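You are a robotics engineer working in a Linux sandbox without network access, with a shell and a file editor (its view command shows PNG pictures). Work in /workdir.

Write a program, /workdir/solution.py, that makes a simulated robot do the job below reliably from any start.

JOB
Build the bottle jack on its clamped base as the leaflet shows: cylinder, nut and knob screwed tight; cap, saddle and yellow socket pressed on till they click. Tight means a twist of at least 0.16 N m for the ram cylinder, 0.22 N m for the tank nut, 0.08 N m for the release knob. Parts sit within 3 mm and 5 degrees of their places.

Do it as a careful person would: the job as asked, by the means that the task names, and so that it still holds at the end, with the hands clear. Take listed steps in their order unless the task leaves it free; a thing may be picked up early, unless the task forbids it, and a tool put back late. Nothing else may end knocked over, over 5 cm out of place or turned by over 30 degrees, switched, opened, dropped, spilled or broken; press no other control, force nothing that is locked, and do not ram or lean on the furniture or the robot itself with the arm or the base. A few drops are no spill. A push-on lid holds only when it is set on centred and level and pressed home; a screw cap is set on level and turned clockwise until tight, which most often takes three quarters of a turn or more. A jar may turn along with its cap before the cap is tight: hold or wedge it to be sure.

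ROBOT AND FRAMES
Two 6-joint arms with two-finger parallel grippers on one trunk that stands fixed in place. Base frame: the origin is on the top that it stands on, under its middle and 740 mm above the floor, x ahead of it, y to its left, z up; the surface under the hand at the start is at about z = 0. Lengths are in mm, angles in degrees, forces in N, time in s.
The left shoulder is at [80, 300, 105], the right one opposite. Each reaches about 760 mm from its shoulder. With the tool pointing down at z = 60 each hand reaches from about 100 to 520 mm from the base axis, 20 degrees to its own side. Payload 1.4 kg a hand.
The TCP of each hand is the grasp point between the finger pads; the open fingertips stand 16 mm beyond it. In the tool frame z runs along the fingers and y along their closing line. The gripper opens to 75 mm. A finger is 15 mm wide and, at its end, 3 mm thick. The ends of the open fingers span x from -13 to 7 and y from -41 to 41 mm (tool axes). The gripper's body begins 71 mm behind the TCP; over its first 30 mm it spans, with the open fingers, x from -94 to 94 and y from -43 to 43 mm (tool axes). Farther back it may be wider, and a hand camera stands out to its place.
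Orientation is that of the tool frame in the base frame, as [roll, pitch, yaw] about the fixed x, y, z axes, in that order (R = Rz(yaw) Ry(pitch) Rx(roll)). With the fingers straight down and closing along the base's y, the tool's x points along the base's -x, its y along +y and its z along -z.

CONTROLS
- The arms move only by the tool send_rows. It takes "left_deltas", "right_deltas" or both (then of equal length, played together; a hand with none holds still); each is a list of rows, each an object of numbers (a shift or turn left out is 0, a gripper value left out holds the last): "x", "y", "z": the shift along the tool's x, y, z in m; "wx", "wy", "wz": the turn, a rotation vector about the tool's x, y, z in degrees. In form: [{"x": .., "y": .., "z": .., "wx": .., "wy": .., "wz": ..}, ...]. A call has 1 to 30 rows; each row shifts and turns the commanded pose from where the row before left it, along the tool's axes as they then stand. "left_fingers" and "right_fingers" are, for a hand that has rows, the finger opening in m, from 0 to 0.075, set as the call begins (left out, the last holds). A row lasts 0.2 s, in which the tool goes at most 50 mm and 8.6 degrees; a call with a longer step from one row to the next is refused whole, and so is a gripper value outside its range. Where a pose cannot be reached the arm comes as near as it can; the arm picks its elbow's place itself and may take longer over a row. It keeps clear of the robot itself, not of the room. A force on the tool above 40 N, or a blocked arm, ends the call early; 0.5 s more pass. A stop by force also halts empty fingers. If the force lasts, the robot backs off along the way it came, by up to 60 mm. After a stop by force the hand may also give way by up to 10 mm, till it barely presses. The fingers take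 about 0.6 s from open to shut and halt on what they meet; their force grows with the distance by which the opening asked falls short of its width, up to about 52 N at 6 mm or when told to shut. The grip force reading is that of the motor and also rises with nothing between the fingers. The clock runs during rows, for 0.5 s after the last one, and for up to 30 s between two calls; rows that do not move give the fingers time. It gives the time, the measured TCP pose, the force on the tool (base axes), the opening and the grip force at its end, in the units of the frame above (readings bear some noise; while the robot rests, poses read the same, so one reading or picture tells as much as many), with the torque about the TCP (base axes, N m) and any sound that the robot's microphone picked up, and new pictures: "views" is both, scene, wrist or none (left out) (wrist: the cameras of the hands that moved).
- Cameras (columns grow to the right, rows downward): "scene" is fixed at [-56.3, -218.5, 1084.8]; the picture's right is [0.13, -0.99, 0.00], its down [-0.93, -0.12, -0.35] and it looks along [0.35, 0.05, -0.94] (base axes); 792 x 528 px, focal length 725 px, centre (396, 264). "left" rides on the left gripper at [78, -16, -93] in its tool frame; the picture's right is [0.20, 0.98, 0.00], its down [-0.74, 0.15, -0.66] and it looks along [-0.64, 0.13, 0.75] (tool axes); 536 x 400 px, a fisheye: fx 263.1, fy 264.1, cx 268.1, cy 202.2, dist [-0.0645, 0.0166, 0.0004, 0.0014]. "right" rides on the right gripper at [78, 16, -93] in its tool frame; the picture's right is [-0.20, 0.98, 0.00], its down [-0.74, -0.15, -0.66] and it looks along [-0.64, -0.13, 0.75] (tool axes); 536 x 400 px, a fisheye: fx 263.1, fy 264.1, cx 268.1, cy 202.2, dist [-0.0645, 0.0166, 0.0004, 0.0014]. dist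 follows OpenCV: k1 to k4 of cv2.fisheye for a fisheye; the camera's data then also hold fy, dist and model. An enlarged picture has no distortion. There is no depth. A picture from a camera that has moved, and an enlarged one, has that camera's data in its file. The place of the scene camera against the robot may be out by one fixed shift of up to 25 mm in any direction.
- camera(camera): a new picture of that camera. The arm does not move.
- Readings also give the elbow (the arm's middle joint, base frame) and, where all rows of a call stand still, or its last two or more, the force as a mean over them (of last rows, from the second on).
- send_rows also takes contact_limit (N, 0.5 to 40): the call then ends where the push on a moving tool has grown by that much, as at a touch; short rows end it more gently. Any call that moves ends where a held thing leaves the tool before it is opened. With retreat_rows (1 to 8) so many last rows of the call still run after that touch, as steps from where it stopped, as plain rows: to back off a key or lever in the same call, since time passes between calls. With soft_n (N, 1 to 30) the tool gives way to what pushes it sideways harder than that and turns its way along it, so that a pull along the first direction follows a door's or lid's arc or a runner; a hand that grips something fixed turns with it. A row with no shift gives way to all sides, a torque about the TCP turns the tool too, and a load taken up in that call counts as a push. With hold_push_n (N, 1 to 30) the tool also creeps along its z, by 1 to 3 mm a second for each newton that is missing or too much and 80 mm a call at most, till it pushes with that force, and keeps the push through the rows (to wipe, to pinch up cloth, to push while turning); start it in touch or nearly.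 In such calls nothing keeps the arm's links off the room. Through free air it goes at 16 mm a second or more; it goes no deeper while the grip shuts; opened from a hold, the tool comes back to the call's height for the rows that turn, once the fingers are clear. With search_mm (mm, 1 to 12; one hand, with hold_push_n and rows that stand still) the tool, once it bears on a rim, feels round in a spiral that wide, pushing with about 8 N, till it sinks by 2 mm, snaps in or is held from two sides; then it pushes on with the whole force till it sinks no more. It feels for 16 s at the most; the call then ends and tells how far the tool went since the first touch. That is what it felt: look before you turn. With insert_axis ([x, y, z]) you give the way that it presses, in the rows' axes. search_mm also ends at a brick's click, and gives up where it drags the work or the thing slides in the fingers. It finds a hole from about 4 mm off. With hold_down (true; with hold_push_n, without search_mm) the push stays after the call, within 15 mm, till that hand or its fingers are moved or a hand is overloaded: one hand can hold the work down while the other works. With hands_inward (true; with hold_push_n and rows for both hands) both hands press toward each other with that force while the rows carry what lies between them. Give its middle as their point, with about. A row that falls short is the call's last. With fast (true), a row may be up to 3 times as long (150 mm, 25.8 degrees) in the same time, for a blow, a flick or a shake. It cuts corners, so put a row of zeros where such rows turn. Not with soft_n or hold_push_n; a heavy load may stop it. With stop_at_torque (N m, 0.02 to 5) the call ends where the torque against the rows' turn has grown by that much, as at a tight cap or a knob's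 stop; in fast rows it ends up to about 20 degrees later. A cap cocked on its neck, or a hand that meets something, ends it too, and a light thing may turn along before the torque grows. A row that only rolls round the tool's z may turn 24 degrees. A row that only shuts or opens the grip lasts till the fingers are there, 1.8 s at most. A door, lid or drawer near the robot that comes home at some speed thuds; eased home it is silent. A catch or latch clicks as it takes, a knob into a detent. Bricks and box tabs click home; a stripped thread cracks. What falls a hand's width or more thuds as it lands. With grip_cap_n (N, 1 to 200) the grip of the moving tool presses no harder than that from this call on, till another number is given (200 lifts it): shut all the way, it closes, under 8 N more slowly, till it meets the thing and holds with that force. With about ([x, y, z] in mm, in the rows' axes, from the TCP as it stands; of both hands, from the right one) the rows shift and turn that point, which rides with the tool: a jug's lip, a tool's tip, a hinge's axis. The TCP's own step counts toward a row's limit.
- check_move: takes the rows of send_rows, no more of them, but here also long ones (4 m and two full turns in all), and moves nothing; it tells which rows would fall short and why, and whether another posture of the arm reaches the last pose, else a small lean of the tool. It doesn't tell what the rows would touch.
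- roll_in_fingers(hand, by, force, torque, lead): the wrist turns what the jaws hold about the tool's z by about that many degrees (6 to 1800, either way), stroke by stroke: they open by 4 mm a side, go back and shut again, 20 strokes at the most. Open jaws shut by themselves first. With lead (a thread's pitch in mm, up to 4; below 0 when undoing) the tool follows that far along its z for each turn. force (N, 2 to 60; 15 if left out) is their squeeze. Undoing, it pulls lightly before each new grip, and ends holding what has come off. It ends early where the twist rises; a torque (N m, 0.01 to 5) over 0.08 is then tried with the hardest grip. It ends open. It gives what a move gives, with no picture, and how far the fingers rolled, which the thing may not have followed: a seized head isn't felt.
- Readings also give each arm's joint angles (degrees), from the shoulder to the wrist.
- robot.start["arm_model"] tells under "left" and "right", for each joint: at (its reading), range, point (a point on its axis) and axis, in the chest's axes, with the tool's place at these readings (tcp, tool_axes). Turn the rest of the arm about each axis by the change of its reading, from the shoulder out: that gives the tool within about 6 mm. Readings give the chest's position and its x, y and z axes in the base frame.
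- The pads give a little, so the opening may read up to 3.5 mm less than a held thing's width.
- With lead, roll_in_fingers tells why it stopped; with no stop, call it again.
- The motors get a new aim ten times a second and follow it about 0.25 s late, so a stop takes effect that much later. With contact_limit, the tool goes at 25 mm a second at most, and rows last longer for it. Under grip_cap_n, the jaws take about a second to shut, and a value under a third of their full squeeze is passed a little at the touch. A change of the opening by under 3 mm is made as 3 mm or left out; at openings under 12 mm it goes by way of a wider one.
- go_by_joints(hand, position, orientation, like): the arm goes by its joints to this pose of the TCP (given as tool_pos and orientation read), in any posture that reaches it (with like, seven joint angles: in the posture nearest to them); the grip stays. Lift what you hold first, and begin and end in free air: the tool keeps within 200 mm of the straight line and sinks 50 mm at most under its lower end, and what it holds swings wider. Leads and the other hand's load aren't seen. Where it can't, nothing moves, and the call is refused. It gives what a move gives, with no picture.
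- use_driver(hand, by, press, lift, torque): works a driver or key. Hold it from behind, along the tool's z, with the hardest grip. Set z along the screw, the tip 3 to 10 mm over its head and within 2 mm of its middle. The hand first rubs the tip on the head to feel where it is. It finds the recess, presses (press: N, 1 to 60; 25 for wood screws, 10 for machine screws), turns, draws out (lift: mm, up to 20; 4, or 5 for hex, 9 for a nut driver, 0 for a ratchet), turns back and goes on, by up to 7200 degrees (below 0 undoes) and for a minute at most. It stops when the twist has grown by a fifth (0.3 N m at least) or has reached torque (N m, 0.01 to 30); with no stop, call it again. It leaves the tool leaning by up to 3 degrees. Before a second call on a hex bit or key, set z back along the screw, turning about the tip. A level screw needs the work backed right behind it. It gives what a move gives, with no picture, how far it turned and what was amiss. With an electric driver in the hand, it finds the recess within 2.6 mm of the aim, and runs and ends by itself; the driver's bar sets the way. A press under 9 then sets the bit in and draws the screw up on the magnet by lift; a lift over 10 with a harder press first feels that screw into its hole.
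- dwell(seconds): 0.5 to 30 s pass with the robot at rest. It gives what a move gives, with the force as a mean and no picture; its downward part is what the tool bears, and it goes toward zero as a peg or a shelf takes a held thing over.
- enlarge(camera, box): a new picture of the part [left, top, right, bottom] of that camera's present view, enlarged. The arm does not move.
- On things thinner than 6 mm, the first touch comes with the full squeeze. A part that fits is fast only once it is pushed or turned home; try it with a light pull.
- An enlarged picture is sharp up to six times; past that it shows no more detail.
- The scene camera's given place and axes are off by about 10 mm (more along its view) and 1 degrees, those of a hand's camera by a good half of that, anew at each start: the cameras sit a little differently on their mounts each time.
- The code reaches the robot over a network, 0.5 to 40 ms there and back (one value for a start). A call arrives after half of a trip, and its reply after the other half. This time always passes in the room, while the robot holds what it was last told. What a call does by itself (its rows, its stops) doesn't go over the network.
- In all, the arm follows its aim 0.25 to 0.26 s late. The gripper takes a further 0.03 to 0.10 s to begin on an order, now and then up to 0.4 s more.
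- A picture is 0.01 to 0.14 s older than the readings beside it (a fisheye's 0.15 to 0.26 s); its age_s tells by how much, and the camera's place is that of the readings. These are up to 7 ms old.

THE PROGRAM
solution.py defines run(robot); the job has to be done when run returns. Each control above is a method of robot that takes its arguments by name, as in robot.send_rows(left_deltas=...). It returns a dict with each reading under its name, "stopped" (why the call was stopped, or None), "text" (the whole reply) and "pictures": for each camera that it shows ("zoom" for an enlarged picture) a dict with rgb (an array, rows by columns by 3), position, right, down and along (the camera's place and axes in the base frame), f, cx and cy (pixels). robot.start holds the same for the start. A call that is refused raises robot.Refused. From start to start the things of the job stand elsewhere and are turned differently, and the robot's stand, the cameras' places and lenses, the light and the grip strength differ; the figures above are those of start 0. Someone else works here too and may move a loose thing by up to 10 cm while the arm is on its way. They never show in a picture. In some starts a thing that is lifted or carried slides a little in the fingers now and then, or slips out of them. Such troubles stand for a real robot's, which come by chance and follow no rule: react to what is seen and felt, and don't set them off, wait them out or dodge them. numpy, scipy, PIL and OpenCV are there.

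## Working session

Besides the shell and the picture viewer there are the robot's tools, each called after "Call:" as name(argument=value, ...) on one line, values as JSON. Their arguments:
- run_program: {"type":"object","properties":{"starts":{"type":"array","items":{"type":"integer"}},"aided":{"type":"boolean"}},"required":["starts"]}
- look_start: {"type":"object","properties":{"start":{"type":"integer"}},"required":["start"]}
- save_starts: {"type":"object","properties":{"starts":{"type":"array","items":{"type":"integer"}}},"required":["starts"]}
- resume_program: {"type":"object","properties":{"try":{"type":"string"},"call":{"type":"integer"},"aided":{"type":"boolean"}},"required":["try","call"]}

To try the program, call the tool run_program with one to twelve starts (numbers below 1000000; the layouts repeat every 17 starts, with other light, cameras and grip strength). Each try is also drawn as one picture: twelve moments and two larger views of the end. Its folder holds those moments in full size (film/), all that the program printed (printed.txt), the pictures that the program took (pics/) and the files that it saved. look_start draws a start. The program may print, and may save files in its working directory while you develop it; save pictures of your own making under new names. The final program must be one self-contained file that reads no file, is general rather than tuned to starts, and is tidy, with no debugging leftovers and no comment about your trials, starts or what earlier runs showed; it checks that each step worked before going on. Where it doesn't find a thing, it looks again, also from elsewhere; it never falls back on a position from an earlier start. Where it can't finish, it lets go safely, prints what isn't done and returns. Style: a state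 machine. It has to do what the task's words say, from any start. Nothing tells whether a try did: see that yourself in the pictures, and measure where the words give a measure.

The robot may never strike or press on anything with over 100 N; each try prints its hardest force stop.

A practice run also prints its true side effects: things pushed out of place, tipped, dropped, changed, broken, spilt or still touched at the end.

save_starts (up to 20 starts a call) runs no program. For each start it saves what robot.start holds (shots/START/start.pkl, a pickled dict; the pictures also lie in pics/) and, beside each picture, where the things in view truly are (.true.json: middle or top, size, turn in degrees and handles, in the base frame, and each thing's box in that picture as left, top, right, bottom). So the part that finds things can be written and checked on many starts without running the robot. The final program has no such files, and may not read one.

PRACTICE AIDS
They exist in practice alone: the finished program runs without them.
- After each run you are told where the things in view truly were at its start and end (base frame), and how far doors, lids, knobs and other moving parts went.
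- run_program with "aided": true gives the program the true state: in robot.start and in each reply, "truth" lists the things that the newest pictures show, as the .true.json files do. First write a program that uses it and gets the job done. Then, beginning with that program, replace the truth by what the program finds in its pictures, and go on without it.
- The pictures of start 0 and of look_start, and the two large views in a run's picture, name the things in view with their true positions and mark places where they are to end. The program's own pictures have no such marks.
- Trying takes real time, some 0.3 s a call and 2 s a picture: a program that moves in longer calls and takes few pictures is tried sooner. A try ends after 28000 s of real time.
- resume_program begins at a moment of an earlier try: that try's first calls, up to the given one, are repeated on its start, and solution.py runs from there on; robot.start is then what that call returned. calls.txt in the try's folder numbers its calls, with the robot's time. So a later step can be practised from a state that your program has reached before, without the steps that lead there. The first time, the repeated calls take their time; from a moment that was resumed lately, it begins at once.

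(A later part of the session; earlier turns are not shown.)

```bash
cd /workdir; cat src/h_find*
```

```text
# ---------------------------------------------------------------------------
# Finding things: by colour and silhouette first, then by their edges
# ---------------------------------------------------------------------------

def in_reach(points):
    points = np.atleast_2d(points)
    return (cdist(points[:, :2], [foot[:2] for foot in ARM_FOOT.values()]).min(1) < 760) & (points[:, 0] > -120)


def around(middle, radius):
    return middle + radius * unit(list(itertools.product((-1, 0, 1), repeat=3)))


def on_level(eye, toward, height):
    """Where the sight line from an eye toward a point comes down to a height."""
    return eye + (toward - eye) * (height - eye[2]) / min(toward[2] - eye[2], -1e-6)


def levelled(name, T, eye):
    """The nearest pose, along the sight line, in which a thing can rest on the table or on its holder."""
    ways = [laid(name, tilt, 0) for tilt in (0, *TILTS.get(name, ()))] + ([pose(HOLDERS[name][1])] if name in HOLDERS else [])
    U = min(ways, key=lambda U: angle_between(T[2, :3], U[2, :3]) + abs(T[2, 3] - U[2, 3]) / 100)
    return pose(on_level(eye, T[:3, 3], U[2, 3]), swing(T[:3, :3] @ U[2, :3], EZ) @ T[:3, :3])


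def is_level(name, T):
    off = twist_between(T, levelled(name, T, T[:3, 3] + FAR * EZ))
    return abs(off[2]) < 4 and norm(off[3:]) < 3


def differ(name, A, B):
    """Whether two poses of a thing can be told apart."""
    middle = SHAPES[name].middle
    turn = norm(twist_between(A, B)[3:]) if name == "socket" else angle_between(A[:3, 2], B[:3, 2])
    return norm(apply(A, middle) - apply(B, middle)) > 5 or 15 < turn < (165 if name in EITHER_WAY else 360)


def right_way_round(name, fit):
    """How clearly the fit of a cup-shaped part shows the bore in its foot, or none in its top."""
    if name not in BLIND_BORES:
        return 0.0
    picture, (radius, _, height), bore = fit.picture, fit.shape.high, BLIND_BORES[name]
    facing = unit(inv(fit.T)[:3, 3] - fit.shape.middle)[2]
    spokes = np.array([spin(angle)[:3, 0] for angle in range(0, 360, 8)])
    reach, rims = math.ceil((radius - bore) / 8 * fit.extent / fit.shape.radius), []
    for r in (bore, (bore + radius) / 2):
        X = apply(fit.T, r * spokes + height * (facing > 0) * EZ)
        normals = picture.edge_normals(X, np.cross(EZ, spokes) @ fit.T[:3, :3].T)
        rims.append(picture.edge_profiles(picture.project(X), normals, reach)[0].max(1).mean())
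    return (0.2 - rims[0] + rims[1]) * np.sign(facing) * ramp(abs(facing), 0.2, 0.55) * ramp(fit.score, 0.35, 0.55)


TABLE_GRID = np.array([(x, y, 10.0) for x in range(-100, 830, 40) for y in range(-1040, 1041, 40)])
TABLE_GRID = TABLE_GRID[in_reach(TABLE_GRID)]


class Finder:
    def __init__(self, cell):
        self.cell = cell
        self.empty_holders = collections.Counter()
        self.hints, self.last_seen, self.refuted = {}, {}, []

    def is_refuted(self, name, T):
        """Whether a closer look has already shown that a thing is not at this place."""
        return any(other == name and norm(apply(T, SHAPES[name].middle) - middle) < 20 for other, middle in self.refuted)

    def uncovered(self, picture):
        """The pixels that show neither the robot nor a known thing."""
        uv = np.stack(np.meshgrid(*[np.arange(2, n, 4) for n in picture.size]), -1)
        covered = self.cell.cover(picture)(FAR * picture.ray(uv).reshape(-1, 3)).reshape(uv.shape[:2])
        return cv2.resize(cv2.dilate(covered.astype(np.uint8), np.ones((3, 3))), tuple(picture.size)) == 0

    def seeds(self, picture, name, free):
        """The middles of patches on the table that have a thing's colour and about its size."""
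        shape, eye = SHAPES[name], self.cell.rig.camera(picture.stance)
        mask, middles = (picture.colours[COLOURS[name]] > 0.5) & free, []
        for u, v, w, h, area in cv2.connectedComponentsWithStats(mask.astype(np.uint8))[2][1:]:
            if area < 16 or picture.colours["green"][max(v - 4, 0):v + h + 4, max(u - 4, 0):u + w + 4].mean() < 0.1:
                continue
            middle = on_level(eye[:3, 3], apply(eye, picture.ray((u + w / 2, v + h / 2))), shape.middle[2])
            extent = picture.f * shape.radius / max(apply(inv(eye), middle)[2], 30)
            if in_reach(middle)[0] and 0.4 < math.hypot(w, h) / extent < 5 and area > 0.07 * extent ** 2:
                middles.append(middle)
        return middles[:12]

    def silhouettes(self, picture, name, middle, doubt):
        """The poses of a thing near a point, each with how well its silhouette fits; the best first."""
        cell, shape = self.cell, SHAPES[name]
        eye = cell.rig.camera(picture.stance)
        poses = [shifted(T, on_level(eye[:3, 3], middle, apply(T, shape.middle)[2]) * (1, 1, 0)) for T in rest_poses(name)]
        fit = cell.fit(picture, name, poses[0], resting(doubt, 0.2))
        return [(score, levelled(name, eye @ T, eye[:3, 3])) for score, T in fit.colour_starts([inv(eye) @ T for T in poses])]

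    def examine(self, camera, name, middle, doubt):
        """An enlarged picture, and fits of the ways in which a thing may rest near a point; the best first."""
        cell, shape, fits = self.cell, SHAPES[name], []
        picture = cell.shoot(camera, around(middle, 1.1 * shape.radius + 2 * doubt))
        starts, tried, eye = self.silhouettes(picture, name, middle, doubt), [], cell.rig.camera(picture.stance)
        starts = [T for score, T in starts if score > max(starts[0][0] - 0.2, 0.25)]
        if starts[4:]:
            by_edges = cell.fit(picture, name, starts[0], resting(2, 0.2)).edge_starts([inv(eye) @ T for T in starts], 2)
            starts[1:1] = [eye @ T for _, T in by_edges]
        for T in starts:
            if len(tried) < 5 and all(norm(twist_between(T, U)[3:]) > 20 for U in tried):
                tried.append(T)
                fits.append(cell.fit(picture, name, T, resting(2 + shape.radius / 15, 8)).search(count=1))
        fits.sort(key=lambda fit: -fit.merit() - 0.06 * (cell.place(fit)[2, 2] > 0.9))
        for fit in fits[:1]:  # dev
            log("examine", camera, name, cell.place(fit)[:3, 3], [(round(f.score, 2), round(f.fill, 2), round(f.share, 2), round(angle_between(cell.place(f)[:3, 2], EZ))) for f in fits])  # dev
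            keep(picture, name + "_x", fit)  # dev
        return picture, fits

    @staticmethod
    def convincing(name, fit):
        needed = {"jack": 1.0, "ram": 0.95, "plunger": 0.95, "cylinder": 1.0}.get(name, 1.15)
        sharp = fit.good() if name in (*PARTS, "jack") else fit.score > 0.54
        return sharp and fit.share > (0.8 if name in PARTS else 0.5) and fit.score + fit.fill > needed

    def scan(self, picture, names):
        """Put on record those of these things that a picture shows."""
        cell, free = self.cell, self.uncovered(picture)
        for name in names:
            if name == "leaflet":
                self.find_leaflet(picture, free)
            elif not self.find_on_holder(picture, name) and (name not in HOLDERS or self.empty_holders[name] > 1):
                self.find_on_table(picture, name, free)
            if name in cell.things:
                log("found", name, cell.things[name][:3, 3], heading(cell.things[name][:3, 0]))  # dev
                free = self.uncovered(picture)

    def find_leaflet(self, picture, free):
        """Try the leaflet's rim at every place between jack and wall; no table may show within it."""
        cell, shape, jack, options = self.cell, SHAPES["leaflet"], self.cell.rig.jack(), []
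        view, rim = inv(cell.rig.camera(picture.stance)) @ jack, shape.rows[::7]
        places = np.array([(x, y, 0) for x in range(-520, 521, 8) for y in range(140, 340, 8)])
        shrink = int(np.clip(6 * picture.f / norm(apply(view, (0, 240, 130))), 2, 8))
        maps, table = picture.direction_maps(shrink), picture.colours["green"] * free
        for turn in range(-15, 16, 3):
            X, inner = (apply(view, apply(spin(turn), points) + places[:, None])
                        for points in (rim[:, :3], 0.9 * rim[:, :3] + 0.1 * rim[:, :3].mean(0)))
            seen = picture.contains(picture.project(X), 9)
            uv, within = (np.clip(picture.project(Y), 0, picture.size - 10).astype(int) for Y in (X, inner))
            seen &= free[uv[..., 1], uv[..., 0]]
            support = maps[picture.map_cells(uv, picture.edge_normals(X, rim[:, 3:6] @ (view @ spin(turn))[:3, :3].T), shrink)]
            scores = (seen * (support - 0.04 - 0.5 * table[within[..., 1], within[..., 0]])).mean(1)
            options.append((scores.max(), jack @ pose(places[scores.argmax()]) @ spin(turn)))
        fits = [cell.fit(picture, "leaflet", T, resting(8, 2)).refine((8, 6, 4, 2.5, 1.5, 1))
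                for _, T in sorted(options, key=lambda option: -option[0])[:4]]
        best = max(fits, key=lambda fit: fit.score * fit.share)
        log("leaflet", best.score, best.share, max(o[0] for o in options), cell.place(best)[:3, 3])  # dev
        keep(picture, "leaflet", best)  # dev
        if best.score > 0.6 and best.share > (0.18 if best.score > 0.85 else 0.5):
            T = cell.place(best)
            cell.things["leaflet"] = pose(on_level(cell.eye(picture.camera), T[:3, 3], 0)) @ spin(heading(T[:3, 0]))

    def find_on_holder(self, picture, name):
        cell, (holder, place) = self.cell, HOLDERS.get(name, (None, None))
        if holder not in cell.things:
            return False
        T = cell.things[holder] @ pose(place)
        fit = cell.fit(picture, name, T, resting(3))
        fit.samples(fit.guess)
        if fit.share < 0.5 or self.is_refuted(name, T):
            return False
        seen = cell.sight(picture.camera, name, T, resting(3))
        if seen is None:
            self.empty_holders[name] += 1
        else:
            cell.things[name] = pose(on_level(cell.eye(picture.camera), seen[:3, 3], T[2, 3]), T[:3, :3])
        return seen is not None

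    def find_on_table(self, picture, name, free):
        cell, shape = self.cell, SHAPES[name]
        options = [self.silhouettes(picture, name, seed, shape.radius / 3)[0] for seed in self.seeds(picture, name, free)]
        options = [(score, T) for score, T in options if not self.is_refuted(name, T)]
        least = 0.4 if COLOURS[name] == "steel" else 0.5
        for score, T in sorted(options, key=lambda option: -option[0])[:2]:
            if score < least:
                break
            _, fits = self.examine(picture.camera, name, apply(T, shape.middle), 2 + shape.radius / 10)
            if not fits or not in_reach(cell.place(fits[0])[:3, 3])[0]:
                continue
            T, worth = levelled(name, cell.place(fits[0]), cell.eye(picture.camera)), fits[0].score + fits[0].fill
            if not self.convincing(name, fits[0]):
                if worth > self.hints.get(name, [0.78])[0] and name in PARTS:
                    self.hints[name] = worth, T
            else:
                cell.things[name] = T
                if name == "jack":
                    cell.rig.x[:3] = cell.rig.mean[:3] = T[0, 3], T[1, 3], heading(T[:3, 0])
                    cell.learn_from(fits[0])
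                return True
        return False

    def sought(self):
        """What to look for; nothing else can be placed before the jack."""
        return self.cell.missing() if "jack" in self.cell.things else ["jack"]

    def search(self, centre, span, looks):
        """Look around a point, with the scene camera and then from place to place, till what is sought is found."""
        cell, eyes, self.hints = self.cell, [], {}
        wanted = 1 / (1 + (np.linalg.norm(TABLE_GRID - centre, axis=1) / span) ** 4)
        for k in range(looks):
            for shape, T, _ in cell.obstacles().values():
                if shape in (SHAPES["leaflet"], WALL):
                    wanted *= ~shape.hides(apply(inv(T), TABLE_GRID), apply(inv(T), 100 * EZ), 25)
            target = TABLE_GRID[((cdist(TABLE_GRID, TABLE_GRID) < 170) @ wanted * np.sqrt(wanted)).argmax()]
            if k == 0:
                picture = cell.shoot("scene", around(centre, 1.8 * span) * (1, 1, 0.25))
            else:
                camera = cell.look_at(target, (380, 470, 560), (12, 30, 45), shun=eyes[-3:])
                picture = cell.shoot(camera, None if camera in HANDS else around(target, 220))
                eyes.append(cell.eye(camera))
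            keep_wide(cell, picture)  # dev
            self.recheck(picture)
            names = self.sought()
            self.empty_holders.update(names * (k > 3))
            self.scan(picture, names)
            X = apply(inv(cell.rig.camera(picture.stance)), TABLE_GRID)
            seen = picture.contains(picture.project(X), 25) & ~cell.cover(picture)(X)
            wanted *= 1 - 0.9 * seen * ramp(picture.f / np.maximum(X[:, 2], 1), 0.3, 0.6)
            wanted *= 1 - 0.5 * (k > 0) * (np.linalg.norm(TABLE_GRID - target, axis=1) < 170)
            for name in [name for name in self.hints if name not in cell.things and k > 1]:
                cell.things[name] = self.hints.pop(name)[1]
                self.locate(name)
            if all(name in cell.things for name in names):
                return True
        return False

    def strike(self, name):
        """Take a thing off the record, so that it is sought anew."""
        if name in self.cell.things:
            self.last_seen[name] = self.cell.things.pop(name)

    def recheck(self, picture):
        """Strike the loose things that a picture shows to be gone."""
        cell = self.cell
        for name in [name for name in cell.things if name not in ("jack", "leaflet", *HOLDERS, *cell.built)]:
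            fit = cell.fit(picture, name, cell.things[name], resting(5))
            fit.samples(fit.guess)
            if fit.share > 0.9 and fit.extent > 6 and fit.in_sight() > 0.9 and fit.colour_starts([fit.guess])[0][0] < 0.2:
                log("gone", name)  # dev
                for gone in [name] + [part for part in HOLDERS if HOLDERS[part][0] == name and part not in cell.built]:
                    self.strike(gone)

    def judge(self, name, T, pictures):
        """How well a pose explains several pictures, and that pose refined on them."""
        cell, merits = self.cell, []
        level = is_level(name, T)
        for k, picture in enumerate(pictures * (1 if level else 2)):
            turn = 12 if k < len(pictures) else 3
            fit = cell.fit(picture, name, T, resting(2.5, 5) if level else spreads(2, 2, 2, turn, turn, turn)).search(count=1)
            merits.append(fit.merit() + 0.3 * right_way_round(name, fit) if fit.share > 0.15 else 0.5)
            if fit.good() or not level:
                T = levelled(name, cell.place(fit), cell.rig.camera(picture.stance)[:3, 3]) if level else cell.place(fit)
        handicap = 0.0 if level and T[2, 2] > 0.99 else 0.05 if level else 0.1
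        return np.mean(merits[-len(pictures):]) - handicap, T

    def leaning_poses(self, name, pictures, middles):
        """Poses of any tilt that fit a thing's silhouettes, at the point where its sight lines meet."""
        cell, shape = self.cell, SHAPES[name]
        eyes = [cell.rig.camera(picture.stance) for picture in pictures]
        across = [np.eye(3) - np.outer(*[unit(middle - eye[:3, 3])] * 2) * 0.999 for eye, middle in zip(eyes, middles)]
        middle = np.linalg.solve(sum(across), sum(A @ m for A, m in zip(across, middles)))
        turns = [rot(EZ * turn) @ rot(EY * tilt) @ rot(EZ * roll) for tilt in range(0, 91 if name in EITHER_WAY else 181, 18)
                 for turn in np.linspace(0, 360, 1 + int(19 * math.sin(math.radians(tilt))), endpoint=False)
                 for roll in {"socket": range(0, 360, 30), "nut": (0, 20, 40)}.get(name, (0,))]
        poses = [pose(middle - R @ shape.heart, R) for R in turns]
        scores = np.zeros(len(poses))
        for picture, eye in zip(pictures, eyes):
            fit = cell.fit(picture, name, poses[0], resting(1))
            scores += [sum(score for score, _ in fit.colour_starts([U]) + 2 * fit.edge_starts([U], 1)) for U in inv(eye) @ poses]
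        return [poses[k] for k in np.argsort(-scores)[:10]]

    def locate(self, name):
        """Settle a thing's pose on close views from different sides; False if it is not there."""
        cell, shape = self.cell, SHAPES[name]
        ranked, pictures, middles, eyes = [(0, cell.things[name])], [], [], []
        for k in range(4):
            middle = apply(ranked[0][1], shape.middle)
            camera = cell.look_at(middle, np.array([170, 230, 300, 400]) + shape.radius, (32, 45, 57), name, eyes)
            if camera == "scene" and any(picture.camera == camera for picture in pictures):
                break
            picture, fits = self.examine(camera, name, middle, 13)
            pictures.append(picture)
            eyes.append(cell.eye(camera))
            middles.append(apply(cell.place(fits[0]), shape.heart) if fits else middle)
            poses = [T for _, T in ranked[:5]] + [cell.place(fit) for fit in fits]
            ranked = sorted((self.judge(name, T, pictures) for T in poses), key=lambda r: -r[0])
            if k > 0 and fits and ranked[0][0] < (0.75 if name in HOLDERS else 1.0):
                ranked += [self.judge(name, T, pictures) for T in self.leaning_poses(name, pictures[-2:], middles[-2:])]
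                ranked.sort(key=lambda r: -r[0])
            ranked = [r for i, r in enumerate(ranked) if all(differ(name, r[1], T) for _, T in ranked[:i])]
            log("locate", name, camera, [(round(float(m), 2), T[:3, 3].round().tolist(), round(angle_between(T[:3, 2], EZ))) for m, T in ranked[:4]])  # dev
            keep(picture, name + "_loc", cell.fit(picture, name, ranked[0][1], resting(1)))  # dev
            lead = ranked[0][0] - (ranked[1][0] if ranked[1:] else 0)
            if k > 0 and (ranked[0][0] < 0.35 or ranked[0][0] > 0.6 and lead > 0.045):
                break
        self.strike(name)
        if ranked[0][0] > 0.55:
            cell.things[name] = ranked[0][1]
        else:
            self.refuted.append((name, apply(self.last_seen[name], shape.middle)))
            self.empty_holders[name] += 2
        return name in cell.things
```

```bash
cd /workdir; cat src/h_cell*
```

```text
# ---------------------------------------------------------------------------
# The work cell: robot, cameras and what is known of the things
# ---------------------------------------------------------------------------

WALL = Shape(Hull(box(-1500, 1500, 385, 600, 0, 1500).corners, [(0, 1), (2, 6)]))
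LEAFLET_ROOM = Shape(prism([(90, 0), (600, 0), (600, 270), (235, 270)], -1500, 1500, frame=pose(R=Z_TO_X)))
PIXELS_PER_MM = 6.0
FREE_VIEW = unit((0, -0.36, 1))
FOOT_PLATES = Shape(*(box(x - 38, x + 38, y - 102, y + 102, 0, 3) for x, y, _ in ARM_FOOT.values()))
JACK_FRAME = np.array([(-75, -45, 0), (-75, -25, 25), (-45, 55, 0), (118, 55, 0), (148, -25, 25), (148, -45, 0),
                       (118, -65, 0), (-45, -65, 0), (92, 28, 90)])
KINDRED = ({"black", "steel", "white", "pale"}, {"tan", "pale"})


def resting(across, yaw=3.0):
    """How far a thing that rests on the table may be off."""
    return spreads(across, across, 0.3, 0.2, 0.2, yaw)


def pinned_by_ring(picture, guess, cov):
    """A guess at the ram's pose and its doubt, narrowed down by the blue ring at its foot; None if that is not seen."""
    _, _, patches, middles = cv2.connectedComponentsWithStats((picture.colours["blue"] > 0.5).astype(np.uint8))
    spokes, T = np.array([spin(angle)[:3, 0] for angle in range(0, 360, 6)]), guess
    for _ in range(3):
        X = apply(T, 12 * spokes + 4 * EZ)
        facing = np.maximum(-(spokes @ T[:3, :3].T * unit(X)).sum(1), 1e-6)
        middle = np.average(X, 0, facing ** 2)
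        scale = picture.f / middle[2]
        area = facing.mean() * math.pi * 24 * 5.7 * scale ** 2 / unit(middle)[2]
        g = scale * np.c_[np.eye(2), -middle[:2] / middle[2]]
        J = np.c_[g, np.radians(np.cross(middle - T[:3, 3], g))]
        offs = middles[1:][np.abs(np.log(patches[1:, 4] / area)) < 0.45] - picture.project(middle)
        off = min(offs, key=norm, default=None)
        log("ring", patches[1:, 4] / area, off)  # dev
        if off is None or norm(off) > 45 * scale:
            return None
        gain = cov @ J.T @ np.linalg.inv(J @ cov @ J.T + (0.3 * scale) ** 2 * np.eye(2))
        T = twisted(guess, gain @ (off + J @ twist_between(guess, T)))
    return [T], cov - gain @ J @ cov


class Cell:
    def __init__(self, robot):
        self.robot, self.reply = robot, robot.start
        self.lenses = robot.start["pictures"]
        mounts = {hand: inv(reading_pose(self.reply, hand)) @ camera_pose(self.lenses[hand]) for hand in HANDS}
        self.rig = Rig(dict(mounts, scene=camera_pose(self.lenses["scene"])))
        self.arms = {hand: Arm(self, hand) for hand in HANDS}
        self.things, self.built, self.clicked = {}, [], False
        self.absent, self.tried, self.scene_share = set(), [], 0.0
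        self.chance = np.random.default_rng(0)

    def call(self, control, **arguments):
        try:
            self.reply = getattr(self.robot, control)(**arguments)
        except self.robot.Refused as why:
            raise Setback(f"the robot refused a move ({why})") from None
        for arm in self.arms.values():
            arm.note_reply()
        for sound in re.findall(r"snap|click|pop", " ".join(re.findall(r"heard:.*", self.reply["text"]))):
            self.clicked = sound != "pop"
        trace(self, control, arguments)  # dev
        return self.reply

    def missing(self):
        """The things that are still to be looked for."""
        accounted = {*self.things, *self.absent, *(arm.held for arm in self.arms.values())}
        return [name for name in COLOURS if name not in accounted]

    def unknown_height(self):
        """The height up to which things may stand that have not been found."""
        return max([0] + [SHAPES[name].high[2] for name in self.missing() if name not in self.obstacles()])

    def obstacles(self):
        """Shape, pose and extra berth of all that the arms must keep off."""
        known = {name: (SHAPES[name], T, 8 if name == "leaflet" else 0) for name, T in self.things.items()}
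        if "jack" in self.things:
            known["wall"] = WALL, self.things["jack"], 0
            known.setdefault("leaflet", (LEAFLET_ROOM, self.things["jack"], 0))
        return known

    # -- pictures ------------------------------------------------------------

    def stance(self, camera):
        return self.arms[camera].stance() if camera in HANDS else None

    def pixels(self, camera, X):
        """Where points of the camera's frame lie in its plain picture."""
        lens = self.lenses[camera]
        xy = X[:, :2] / np.maximum(X[:, 2:], 1.0)
        if lens.get("model") == "fisheye":
            r = np.linalg.norm(xy, axis=1, keepdims=True) + 1e-9
            angle = np.arctan(r)
            xy = xy / r * angle * np.polyval(np.r_[lens["dist"][::-1], 1], angle ** 2)
        return xy * (lens["f"], lens.get("fy", lens["f"])) + (lens["cx"], lens["cy"])

    def shoot(self, camera, points=None):
        """An enlarged picture that takes in these points of the base frame, or the camera's free view."""
        size = np.array(self.lenses[camera]["rgb"].shape[1::-1])
        sharpest = math.inf
        if points is not None:
            X = apply(inv(self.rig.camera(self.stance(camera))), points)
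            uv, sharpest = np.clip(self.pixels(camera, X), 0, size), PIXELS_PER_MM * max(X[:, 2].mean(), 50)
            middle, half = (uv.min(0) + uv.max(0)) / 2, np.maximum(np.ptp(uv, axis=0) / 2, size[1] / 13)
            frame = np.r_[np.maximum(middle - half, 0), np.minimum(middle + half, size)]
        else:
            frame = np.tile(size, 2) * ((0.2, 0.08, 0.8, 0.62) if camera in HANDS else (0, 0, 1, 1))
        picture = Picture(self.robot.enlarge(camera=camera, box=[int(v) for v in frame])["pictures"]["zoom"], sharpest)
        picture.camera, picture.stance = camera, None
        picture.robot = np.vstack([MAST] + [link_spheres(hand, arm.q)[0, :12] if hand == camera else arm.body()
                                            for hand, arm in self.arms.items()])
        if camera in HANDS:
            arm = self.arms[camera]
            q = joints_for(camera, picture.told @ inv(self.rig.mounts[camera]))
            picture.stance = Stance(camera, q, arm.play, arm.load)
        return picture

    def cover(self, picture, ignore=()):
        """A test for which points of a picture's frame lie behind the robot or known things."""
        to_camera = inv(self.rig.camera(picture.stance))
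        covers = [(SHAPES[name], inv(to_camera @ T), -0.3) for name, T in self.things.items() if name not in ignore]
        spheres = picture.robot[:0] if "robot" in ignore else picture.robot
        if "robot" not in ignore:
            covers.append((FOOT_PLATES, inv(to_camera), 0))
        if picture.camera in HANDS and "robot" not in ignore:
            arm, mount = self.arms[picture.camera], self.rig.mount(picture.camera)
            covers.append((hand_shape(round(arm.value("gripper_width"))), mount, 0.5))
            if arm.held is not None and arm.held not in ignore:
                covers.append((SHAPES[arm.held], inv(arm.grip) @ mount, 0.6))
        centres, radii = apply(to_camera, spheres[:, :3]), spheres[:, 3]
        in_view = picture.contains(picture.project(centres), -2 * picture.f * (radii / np.maximum(centres[:, 2], 1))[:, None])
        centres, radii = centres[in_view], radii[in_view]

        def hidden(X):
            along = np.clip(unit(X) @ centres.T, 0, None)
            hit = (((centres ** 2).sum(1) - along ** 2 < radii ** 2) & (along < np.linalg.norm(X, axis=1)[:, None])).any(1)
            for shape, back, margin in covers:
                Y, eye = apply(back, X), back[:3, 3]
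                near = np.linalg.norm(np.cross(unit(Y - eye), shape.middle - eye), axis=1) < shape.radius + 2
                if near.any():
                    hit[near] |= shape.hides(Y[near], eye, margin)
            return hit

        return hidden

    def viewpoints(self, arm, target, distances, slants):
        """Tool poses, clear of everything, from which the hand's camera sees a point beside its fingers."""
        looks = np.array([rot(EZ * turn) @ rot(EY * (180 - slant)) @ rot(EZ * roll) @ swing(FREE_VIEW, EZ)
                          for slant in slants for turn in range(0, 360, 30) for roll in range(0, 360, 30)])
        T = np.tile(np.eye(4), (len(distances), len(looks), 1, 1))
        T[..., :3, :3] = looks
        T[..., :3, 3] = target - np.array(distances)[:, None, None] * (looks @ FREE_VIEW)
        T = T.reshape(-1, 4, 4) @ inv(self.rig.mount(arm.hand))
        T = T[arm.margin(T) > 4]
        return T[arm.clearance(T, arm.spheres(), parked=True) > 30] if len(T) else T

    def go_to_first(self, arm, poses):
        """Take a hand to the first of these poses that it has a clear way to."""
        if len(poses):
            arm.other().park()
        for T in poses[:5]:
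            path = arm.route(T)
            if path is not None:
                arm.follow(path)
                return True
        return False

    def look_at(self, target, distances, slants, name=None, shun=()):
        """Bring a hand's camera to where it has a point in plain view, away from shunned places; gives the hand."""
        options = []
        for arm in self.arms.values():
            poses = self.viewpoints(arm, target, distances, slants)
            if not len(poses):
                continue
            eyes = (poses @ self.rig.mount(arm.hand))[:, :3, 3]
            costs = (np.abs(arm.joints(poses) - arm.q).max(1) / 200 + np.linalg.norm(eyes - target, axis=1) / 150
                     + abs(norm(target - ARM_FOOT[arm.hand]) - 350) / 150 - unit(eyes - target)[:, 2])
            spots = target + np.vstack([np.eye(3), -np.eye(3)[:2]]) * (0.6 * SHAPES[name].radius if name else 5)
            X, E = np.repeat(spots, len(eyes), 0), np.tile(eyes, (len(spots), 1))
            for other, T in self.things.items():
                if other != name:
                    costs += SHAPES[other].hides(apply(inv(T), X), apply(inv(T), E), 0).reshape(len(spots), -1).sum(0)
            for place in shun:
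                costs += 3 * ramp(unit(eyes - target) @ unit(place - target), 0.6, 1)
            options.append((costs.min(), arm, poses[np.argsort(costs)]))
        for _, arm, poses in sorted(options, key=lambda option: option[0]):
            if self.go_to_first(arm, poses):
                return arm.hand
        return "scene"

    def eye(self, camera):
        return self.rig.camera(self.stance(camera))[:3, 3]

    def fit(self, picture, name, T, cov):
        """An unrefined fit of a thing that should be at T."""
        eye = self.rig.camera(picture.stance)
        guess, doubt = self.rig.expect_thing(picture.stance, T)
        return self.fit_in_view(picture, name, guess, 2 * doubt + both(eye).T @ cov @ both(eye))

    def fit_in_view(self, picture, name, guess, cov):
        colour = COLOURS[name]
        unlike = [other for other, its in dict(COLOURS, robot="black").items()
                  if its != colour and "any" not in (its, colour) and not any({its, colour} <= kin for kin in KINDRED)]
        return Fit(picture, SHAPES[name], guess, cov, self.cover(picture, [name]), colour, self.cover(picture, [name] + unlike))

    def place(self, fit):
        """A fitted pose in the base frame."""
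        return self.rig.camera(fit.picture.stance) @ fit.T

    def sight(self, camera, name, T, cov):
        """A thing's pose as one camera sees it, given where it should be; None if it is not there."""
        shape = SHAPES[name]
        spare = 3 + 2.5 * np.sqrt(cov.diagonal()[:3])
        picture = self.shoot(camera, apply(T, shape.corners) + unit((shape.corners - shape.middle) @ T[:3, :3].T) * spare)
        fit = self.fit(picture, name, T, cov)
        turns = (0, -12, 12, -24, 24) if name == "nut" and cov[5, 5] > 100 else (0,)
        fit.search([fit.guess @ spin(turn) for turn in turns], 2 + len(turns))
        log("sight", camera, name, fit.score, fit.fill, fit.share, twist_between(T, self.place(fit)), fit.tint)  # dev
        keep(picture, name, fit)  # dev
        return self.place(fit) if fit.good() else None

    def sight_held(self, arm, slide, pivot):
        """Measure how a hand holds its part, which may have slid (mm) and pivoted (degrees) between the pads."""
        shape, mount = SHAPES[arm.held], self.rig.mount(arm.hand)
        corners = shape.corners + unit(shape.corners - shape.middle) * (2 + 1.5 * slide)
        picture = self.shoot(arm.hand, apply(arm.tool() @ arm.grip, corners))
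        lever = both(mount).T @ twist_columns(np.eye(3), 4 * EZ, arm.grip[:3, 3])
        creep, down = 0.1 + slide * (0.1 if shape.glossy else 0.5), np.r_[arm.tool()[2, :3] * (1, 0, 1), 0, 0, 0]
        cov = lever @ (spreads(creep, 0.4, creep, 0.5, pivot, 0.5) + slide ** 2 * np.outer(down, down)) @ lever.T
        variants = [inv(mount) @ pose(4 * EZ, rot(EY * a)) @ pose(-4 * EZ) @ arm.grip
                    for a in sorted(range(-3 * int(pivot / 1.2), 3 * int(pivot / 1.2) + 1, 3), key=abs)]
        if arm.held == "ram":
            variants, cov = pinned_by_ring(picture, variants[0], cov) or (variants, cov)
        fit = self.fit_in_view(picture, arm.held, variants[0], cov).search(variants)
        log("held", arm.held, fit.score, fit.fill, fit.share, twist_between(arm.tool() @ arm.grip, arm.tool() @ mount @ fit.T), fit.tint)  # dev
        keep(picture, arm.held + "_held", fit)  # dev
        if fit.good():
            arm.grip = mount @ fit.T
        return fit.good()

    # -- calibration ---------------------------------------------------------

    def sight_fingers(self, arm):
        """Measure where the hand's camera sits against its fingers."""
        opening = arm.value("gripper_width")
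        picture = self.shoot(arm.hand, apply(arm.tool(), [(0, side * (opening / 2 + 22), z)
                                                           for side in (1, -1) for z in (28, -25)]))
        guess, cov = self.rig.prior(self.rig.expect_fingers, picture.stance)
        nearer = unit(guess[:3, 3]) * min(6.0, math.sqrt(cov[2, 2]))
        fit = Fit(picture, hand_shape(opening), guess, cov).search([shifted(guess, nearer * k) for k in (0, -1, 1)], 5)
        log("fingers", arm.hand, opening, fit.score, twist_between(guess, fit.T))  # dev
        if fit.score > 0.55:
            self.rig.learn(self.rig.expect_fingers, picture.stance, fit)
        return fit.score > 0.55

    def sight_jack(self, camera):
        """Measure a camera's pose against the jack's base, and learn from it."""
        picture = self.shoot(camera, apply(self.rig.jack(), JACK_FRAME))
        guess, cov = self.rig.prior(self.rig.expect_jack, picture.stance)
        cov = cov + spreads(1, 1, 1, 0.2, 0.2, 0.2)
        sight = unit(guess[:3, 3])
        depth, roll = math.sqrt(sight @ cov[:3, :3] @ sight), math.sqrt(sight @ cov[3:, 3:] @ sight)
        variants = [twisted(guess, np.r_[sight * a, sight * b]) for a in ((0, -12, 12) if depth > 6 else (0,))
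                    for b in ((0, -3.5, 3.5, -7, 7) if roll > 2 else (0,))]
        fit = Fit(picture, SHAPES["jack"], guess, cov, self.cover(picture, ["jack"])).search(variants)
        good = fit.score > 0.5 and fit.share > 0.25
        log("jack", camera, fit.score, fit.share, twist_between(guess, fit.T))  # dev
        keep(picture, "jack", fit)  # dev
        self.scene_share += good * fit.share * (camera == "scene")
        return self.learn_from(fit) if good else None

    def learn_from(self, fit):
        """Add a fit of the jack to the calibration; what is known of the things moves along with the jack."""
        before = self.rig.jack()
        self.rig.learn(self.rig.expect_jack, fit.picture.stance, fit)
        self.things = {name: self.rig.jack() @ inv(before) @ T for name, T in dict(self.things, jack=before).items()}
        return self.place(fit)

    def calibrate(self, arm):
        """Look at the fingers, then at the jack from the postures that tell most about the arm's errors."""
        def news(T):
            _, J, scatter = self.rig.expect_jack(Stance(arm.hand, arm.joints(T)))
            return np.linalg.slogdet(J @ self.rig.cov @ J.T + 3 * scatter)[1] - np.linalg.slogdet(scatter)[1]

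        openings, sightings = [25, 75], 0
        for _ in range(12):
            poses = self.viewpoints(arm, apply(self.rig.jack(), (36, 0, 20)), (280, 350, 430, 520), (15, 32, 48, 60))
            poses = sorted(self.chance.permutation(poses)[:12], key=news, reverse=True)
            if not self.go_to_first(arm, poses):
                continue
            if openings and arm.jaws(openings[0]) and self.sight_fingers(arm):
                openings.pop(0)
            sightings += self.sight_jack(arm.hand) is not None
            if self.scene_share < 0.8:
                self.sight_jack("scene")
            if sightings >= 5 and not openings:
                break
        return sightings >= 2
```

```bash
cd /workdir; cat w/dev.py w/off.py w/sum w/lg w/ov.py w/a17.py w/exp9.py; ls runs | tail -20; df -h /workdir | tail -1
```

```text
import pickle,time,os
LOG=open('log.txt','w');T0=time.time()
np.set_printoptions(precision=2,suppress=True,linewidth=200)
cv2.setNumThreads(1)
NCALL=[0];REC=open('rec.pkl','wb')
def log(*a): print(f'[{NCALL[0]}|{time.time()-T0:.0f}|{time.process_time():.0f}]',*[round(float(x),2) if isinstance(x,(float,np.floating)) else x for x in a],file=LOG,flush=True)
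NAMES={'tank seal':'seal','jack ram':'ram','oil tank':'tank','pump plunger':'plunger','overload valve cap':'cap','release knob':'knob','ram cylinder':'cylinder','tank nut':'nut','jack saddle':'saddle','handle socket':'socket','valve stand':'stand','tube rack':'rack','seal rest':'rest','leaflet':'leaflet'}
TRUTH={}
def true_pose(t): return pose((*t['centre'][:2],t['foot_top_z'][0] if not t['tilt'] else 0),rot(EZ*(t['yaw']+30*(t['name']=='tank nut'))))
class Spy:
    def __init__(s,r):
        s.r=r;s.start=r.start;s.Refused=r.Refused;s.note(r.start)
    def note(s,r):
        for t in r.get('truth') or []: TRUTH[NAMES.get(t['name'],t['name'])]=dict(t,call=NCALL[0])
    def __getattr__(s,n):
        def f(**k):
            NCALL[0]+=1
            r=getattr(s.r,n)(**k);s.note(r);return r
        return f
def pack(p,cell):
    return dict(jpg=cv2.imencode('.png',p.rgb)[1],f=p.f,cx=p.centre[0]+.5,cy=p.centre[1]+.5,position=p.told[:3,3],right=p.told[:3,0],down=p.told[:3,1],along=p.told[:3,2],camera=p.camera,
      stance=None if p.stance is None else (p.stance.hand,p.stance.q,p.stance.play),opening=cell.arms[p.camera].value('gripper_width') if p.stance else 0)

def keep(pic,name,fit):
    os.makedirs('ov',exist_ok=True)
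    im=(255*(pic.rgb[:,:,::-1]/255.)**(1/1.4)).astype(np.uint8)
    X,_=fit.samples(fit.T)
    for u in pic.project(X): cv2.circle(im,(int(round(u[0]*16)),int(round(u[1]*16))),14,(255,255,0),-1,cv2.LINE_AA,4)
    cv2.putText(im,f'{NCALL[0]} {name} {fit.score:.2f}',(5,25),0,.9,(255,0,255),2)
    cv2.imwrite(f'ov/{NCALL[0]:04d}_{name}.jpg',im)
def trace(c,control,k):
    h='left' if 'left_deltas' in k or k.get('hand')=='left' else 'right';a=c.arms[h];r=c.reply
    pickle.dump((NCALL[0],h,a.aim,a.reading(),r.get(h+'_mean force') or r[h+'_ft_force'],r[h+'_wrist_torque'],a.load,a.held,r['stopped']),REC);REC.flush()
    T=a.tool() if a.held is None else a.tool()@a.grip
    if 'jack' in c.things: T=inv(c.things['jack'])@T
    o={q:(round(v,3) if isinstance(v,float) else v) for q,v in k.items() if q not in('left_deltas','right_deltas','insert_axis','about')}
    extra=[l for l in r['text'].split('\n') if not l.startswith(('left_','right_','chest','t:','truth','left joints','right joints'))]
    log('   >',h[0],len(k.get(h+'_deltas',[])),' '.join(f'{q.split("_")[-2 if q.endswith(("_n","_mm")) else -1]}={v}' for q,v in o.items()),r['t'],T[:3,3].round(1),'tilt',np.degrees(T[:2,2]).round(1),'F',np.array(r.get(h+'_mean force') or r[h+'_ft_force']).round(1),'L',a.lead()[:3].round(1),'Tz',r[h+'_wrist_torque'][2],'w',a.value('gripper_width'),a.value('grip_force'),*[e[:130] for e in extra])
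def snapshot(c,tag):
    r=c.rig
    pickle.dump(dict(call=NCALL[0],lenses=c.lenses,mounts=r.mounts,x=r.x,mean=r.mean,cov=r.cov,s=[(s['expect'].__name__,None if s['stance'] is None else s['stance'].__dict__,s['fit']) for s in r.sightings],things=c.things,built=c.built,truth=TRUTH,arms={h:(a.play,a.load,a.held,a.grip,a.aim) for h,a in c.arms.items()}),open(f'state_{tag}.pkl','wb'))
    log('SNAPSHOT',tag,NCALL[0])
def restore(robot,path):
    d=pickle.load(open(path,'rb'));robot.start=dict(robot.start,pictures=d['lenses']);c=Cell(robot);r=c.rig
    r.mounts,r.x,r.mean,r.cov=d['mounts'],d['x'],d['mean'],d['cov'];c.things,c.built=d['things'],d['built'];NCALL[0]=d['call'];TRUTH.update(d['truth'])
    for e,st,f in d['s']:
        s=None
        if st: s=Stance(st['hand'],st['q']);s.__dict__.update(st)
        r.sightings.append(dict(expect=getattr(r,e),stance=s,fit=f,x=None))
    for h,v in d['arms'].items(): a=c.arms[h];a.play,a.load,a.held,a.grip,a.aim=v
    return c
def keep_wide(c,p):
    os.makedirs('ov',exist_ok=True);im=p.rgb[:,:,::-1].copy();cv2.putText(im,f'{NCALL[0]}',(5,25),0,.9,(255,0,255),2);cv2.imwrite(f'ov/{NCALL[0]:04d}_wide.jpg',im);log('wide',p.camera)
from lib import *
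import json
def load_state(run,tag):
    d=pickle.load(open(glob.glob(f'/workdir/runs/{run}*/state_{tag}.pkl')[0],'rb'))
    recs={};f=open(glob.glob(f'/workdir/runs/{run}*/rec.pkl')[0],'rb')
    try:
        while 1: r=pickle.load(f);recs[r[0]]=r
    except EOFError: pass
    return d,recs
def make_cell(d,recs,call):
    reply={'pictures':d['lenses'],'text':''}
    last={}
    for h in HANDS:
        r=[v for k,v in recs.items() if k<=call and v[1]==h][-1];last[h]=r
        reply[h+'_tool_pos']=r[3][:3,3];reply[h+'_orientation']=Rotation.from_matrix(r[3][:3,:3]).as_euler('xyz',degrees=True);reply[h+'_gripper_width']=75
    class R: start=reply
    c=Cell(R);r=c.rig;r.mounts,r.x,r.mean,r.cov=d['mounts'],d['x'],d['mean'],d['cov'];c.things,c.built=dict(d['things']),d['built']
    for e,st,f in d['s']:
        s=None
        if st: s=Stance(st['hand'],st['q']);s.__dict__.update(st)
        r.sightings.append(dict(expect=getattr(r,e),stance=s,fit=f,x=None))
    for h,a in c.arms.items():
        a.aim,a.load,a.held=last[h][2],last[h][6],last[h][7]
    return c
def pics_by_call(run):
    d=glob.glob(f'/workdir/runs/{run}*')[0]
    calls=[int(l.split()[0]) for l in open(d+'/calls.txt') if 'enlarge' in l]
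    return dict(zip(calls,sorted(glob.glob(d+'/pics/*_zoom.png'),key=lambda f:int(os.path.basename(f).split('_')[0]))))
def load_pic(f,c=None,hand=None,sharpest=math.inf):
    j=json.load(open(f[:-3]+'json'));j['rgb']=cv2.imread(f)[:,:,::-1];p=Picture(j,sharpest)
    if c:
        p.camera,p.stance=hand,c.stance(hand)
        p.robot=np.vstack([MAST]+[link_spheres(h,a.q)[0,:12] if h==hand else a.body() for h,a in c.arms.items()])
    return p
def why_tight(c,a,T):
    names=list(c.obstacles());T=np.array(T);print('margin',a.margin(T),'unknown',c.unknown_height())
    g0=a.clearance(T,a.spheres(),names);print('self',g0)
    for n in names:
        g=a.clearance(T,a.spheres(),[m for m in names if m!=n])
        if ((g<g0-.01)&(g<30)).any(): print(n,g)
#!/bin/bash
for d in /workdir/runs/$1*; do echo "== $(basename $d) $(tail -1 $d/log.txt | cut -c1-24)"; /workdir/w/lg $(basename $d)/ | sed 's/np.float64//g; s/np.int64//g' | grep -E "${2:-SETBACK|gone|Error|CHECK}" | cut -c1-${3:-150}; done
#!/bin/bash
# lg run from to
cat $(ls -d /workdir/runs/${1%/}*/log.txt | head -1) | awk -F'[[|]' -v a=${2:-0} -v b=${3:-99999} '{if($0~/^\[[0-9]+\|/)n=$2; if(n+0>=a+0&&n+0<=b+0)print}' | sed -E 's/ (right|left) joints allow.*//; s/^\[([0-9]+)\|[0-9]+\|[0-9]+\]/\1/; s/\[ +/[/g; s/ +\]/]/g' | tr -s ' ' | cut -c1-220
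from lib import *
run=glob.glob(f'/workdir/runs/{sys.argv[1]}*')[0]
fs=sorted(glob.glob(run+'/ov/*.jpg'));sel=[]
for a in sys.argv[2:]:
    lo,_,hi=a.partition('-');sel+=[f for f in fs if int(lo)<=int(os.path.basename(f)[:4])<=int(hi or lo)]
n=len(sel);cols=min(n,3 if n<=6 else 4 if n<=12 else 6);s=min(450,1300//cols)
grid([cv2.imread(f) for f in sel],cols,(s,s))
from off import *
from lay import plan2,brief
for a in sys.argv[1:]:
    run,tag=a.split(':');d,recs=load_state(run,tag);c=make_cell(d,recs,d['call']);c.absent=set(COLOURS);n=re.match('[a-z]+',tag)[0]
    print(a,(inv(c.rig.jack())@c.things[n])[:3,2:].T.round(2).tolist());print(brief(*plan2(c,n)))
def run(robot):
    robot=Spy(robot)
    try:
        if RESUME:
            c=restore(robot,RESUME);job=Job(robot);job.cell=job.finder.cell=c;state=job.next_part
        else:
            job=Job(robot);c=job.cell;state=job.wake
        rng=np.random.default_rng(int(abs(sum(robot.start['left_tool_pos']))*10));todo={n for n in DROPS if rng.random()<CHANCE};log('WILLDROP',todo)
        follow,send=Arm.follow,Arm.send
        def dropping(arm,path):
            if arm.held not in todo: return follow(arm,path)
            todo.discard(arm.held);got=[]
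            arm.send=lambda aims:got.extend(aims);arm.forget_lag=lambda s:0;follow(arm,path);del arm.send,arm.forget_lag
            k=int(rng.integers(1,max(2,min(9,len(got)-2))));send(arm,got[:k],0);log('DROP',arm.held,(arm.tool()@arm.grip)[:3,3])
            try: send(arm,got[k:k+2],1,fingers=arm.width+12)
            finally: arm.jaws(0,30)
            raise Setback('dropped')
        Arm.follow=dropping
        plan,finish=job.plan,job.finish
        def plan2():
            t=TRUTH.get(job.name);T=c.things[job.name]
            if t: log('TRUE',job.name,t['call'],t['centre'],t['tilt'],'believed',apply(T,SHAPES[job.name].middle).round(),round(tilt_of(T)))
            if tilt_of(T)>5 or job.starts[job.name]>1: snapshot(c,f'{job.name}{NCALL[0]}')
            return plan()
        def finish2():
            n=job.name;finish()
            if n:
                log('GAVEUP',n);c.built+=[n]+{'cylinder':['ram','nut','saddle'],'ram':['nut','saddle']}.get(n,[]);c.absent|=set(c.missing());return job.next_part
        job.plan,job.finish=plan2,finish2
        job.run(state);log('END',c.built)
    except Exception:
        import traceback;log(traceback.format_exc());print('CRASH')
031_start132
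031_start134
031_start135
031_start136
031_start138
031_start139
031_start140
031_start146
032_start141
032_start142
032_start143
032_start144
032_start145
032_start147
032_start148
032_start149
032_start150
032_start151
032_start152
032_start153
/dev/vda        252G   11G   71G  13% /
```

```bash
cd /workdir; w/sum 032 'SETBACK|END' 200 | head -60
```

```text
== 032_start141 [889|1444|106] END ['kno
475 SETBACK take stopped in row 4 (left hand): the held thing left the tool; the commanded pose is now the measured one
889 END ['knob', 'cap', 'seal', 'cylinder', 'ram', 'tank', 'nut', 'saddle', 'plunger', 'socket']
== 032_start142 [938|1531|108] END ['kno
938 END ['knob', 'cap', 'seal', 'cylinder', 'ram', 'tank', 'nut', 'saddle', 'plunger', 'socket']
== 032_start143 [919|1558|125] END ['kno
832 SETBACK carry the plunger does not go onto its seat
919 END ['knob', 'cap', 'seal', 'cylinder', 'ram', 'tank', 'nut', 'saddle', 'plunger', 'socket']
== 032_start144 [882|1498|130] END ['kno
761 SETBACK plan no hand can get at the plunger
882 END ['knob', 'cap', 'seal', 'cylinder', 'ram', 'tank', 'nut', 'saddle', 'plunger', 'socket']
== 032_start145 [996|1589|146] END ['kno
98 SETBACK carry stopped in row 7 (left hand): the held thing left the tool; the commanded pose is now the measured one
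996 END ['knob', 'cap', 'seal', 'cylinder', 'ram', 'tank', 'nut', 'saddle', 'plunger', 'socket']
== 032_start147 [987|1596|93] END ['knob
987 END ['knob', 'cap', 'seal', 'cylinder', 'ram', 'tank', 'nut', 'saddle', 'plunger', 'socket']
== 032_start148 [1216|1937|187] END ['kn
91 SETBACK carry out of reach, approached as far as the arm can: row 18 (row 18: the arm would meet the robot's body; short by 9.0 mm and 2.0 degrees)
96 SETBACK carry out of reach, approached as far as the arm can: row 16 (row 16: the arm would meet the robot's body; short by 6.0 mm and 2.0 degrees)
97 SETBACK put_aside a pose is out of reach
104 SETBACK carry out of reach, approached as far as the arm can: row 1 (row 1: the arm would meet the robot's body; short by 11.0 mm and 2.0 degrees)
137 SETBACK take out of reach, approached as far as the arm can: row 8 (row 8: the arm would meet the robot's body; short by 3.0 mm and 2.0 degrees)
162 SETBACK take out of reach, approached as far as the arm can: row 1 (row 1: the arm would meet the robot's body; short by 3.0 mm and 2.0 degrees)
1084 SETBACK fasten the socket does not click
1130 SETBACK fasten the socket does not click
1216 END ['knob', 'cap', 'seal', 'cylinder', 'ram', 'tank', 'nut', 'saddle', 'plunger', 'socket']
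== 032_start149 [939|1510|97] END ['knob
939 END ['knob', 'cap', 'seal', 'cylinder', 'ram', 'tank', 'nut', 'saddle', 'plunger', 'socket']
== 032_start150 [927|1488|95] END ['knob
927 END ['knob', 'cap', 'seal', 'cylinder', 'ram', 'tank', 'nut', 'saddle', 'plunger', 'socket']
== 032_start151 [965|1578|120] END ['kno
393 SETBACK carry the cylinder does not go onto its seat
655 SETBACK carry stopped in row 6 (left hand): the held thing left the tool; the commanded pose is now the measured one
965 END ['knob', 'cap', 'seal', 'cylinder', 'ram', 'tank', 'nut', 'saddle', 'plunger', 'socket']
== 032_start152 [899|1496|106] END ['kno
899 END ['knob', 'cap', 'seal', 'cylinder', 'ram', 'tank', 'nut', 'saddle', 'plunger', 'socket']
== 032_start153 [301|723|109] END []
84 SETBACK take stopped in row 6 (right hand): the held thing left the tool; the commanded pose is now the measured one
137 SETBACK carry stopped in row 8 (right hand): the held thing left the tool; the commanded pose is now the measured one
183 SETBACK carry stopped in row 29 (right hand): the held thing left the tool; the commanded pose is now the measured one
225 SETBACK seek the knob is not to be seen
265 SETBACK seek the knob is not to be seen
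300 SETBACK seek the knob is not to be seen
301 END []
```

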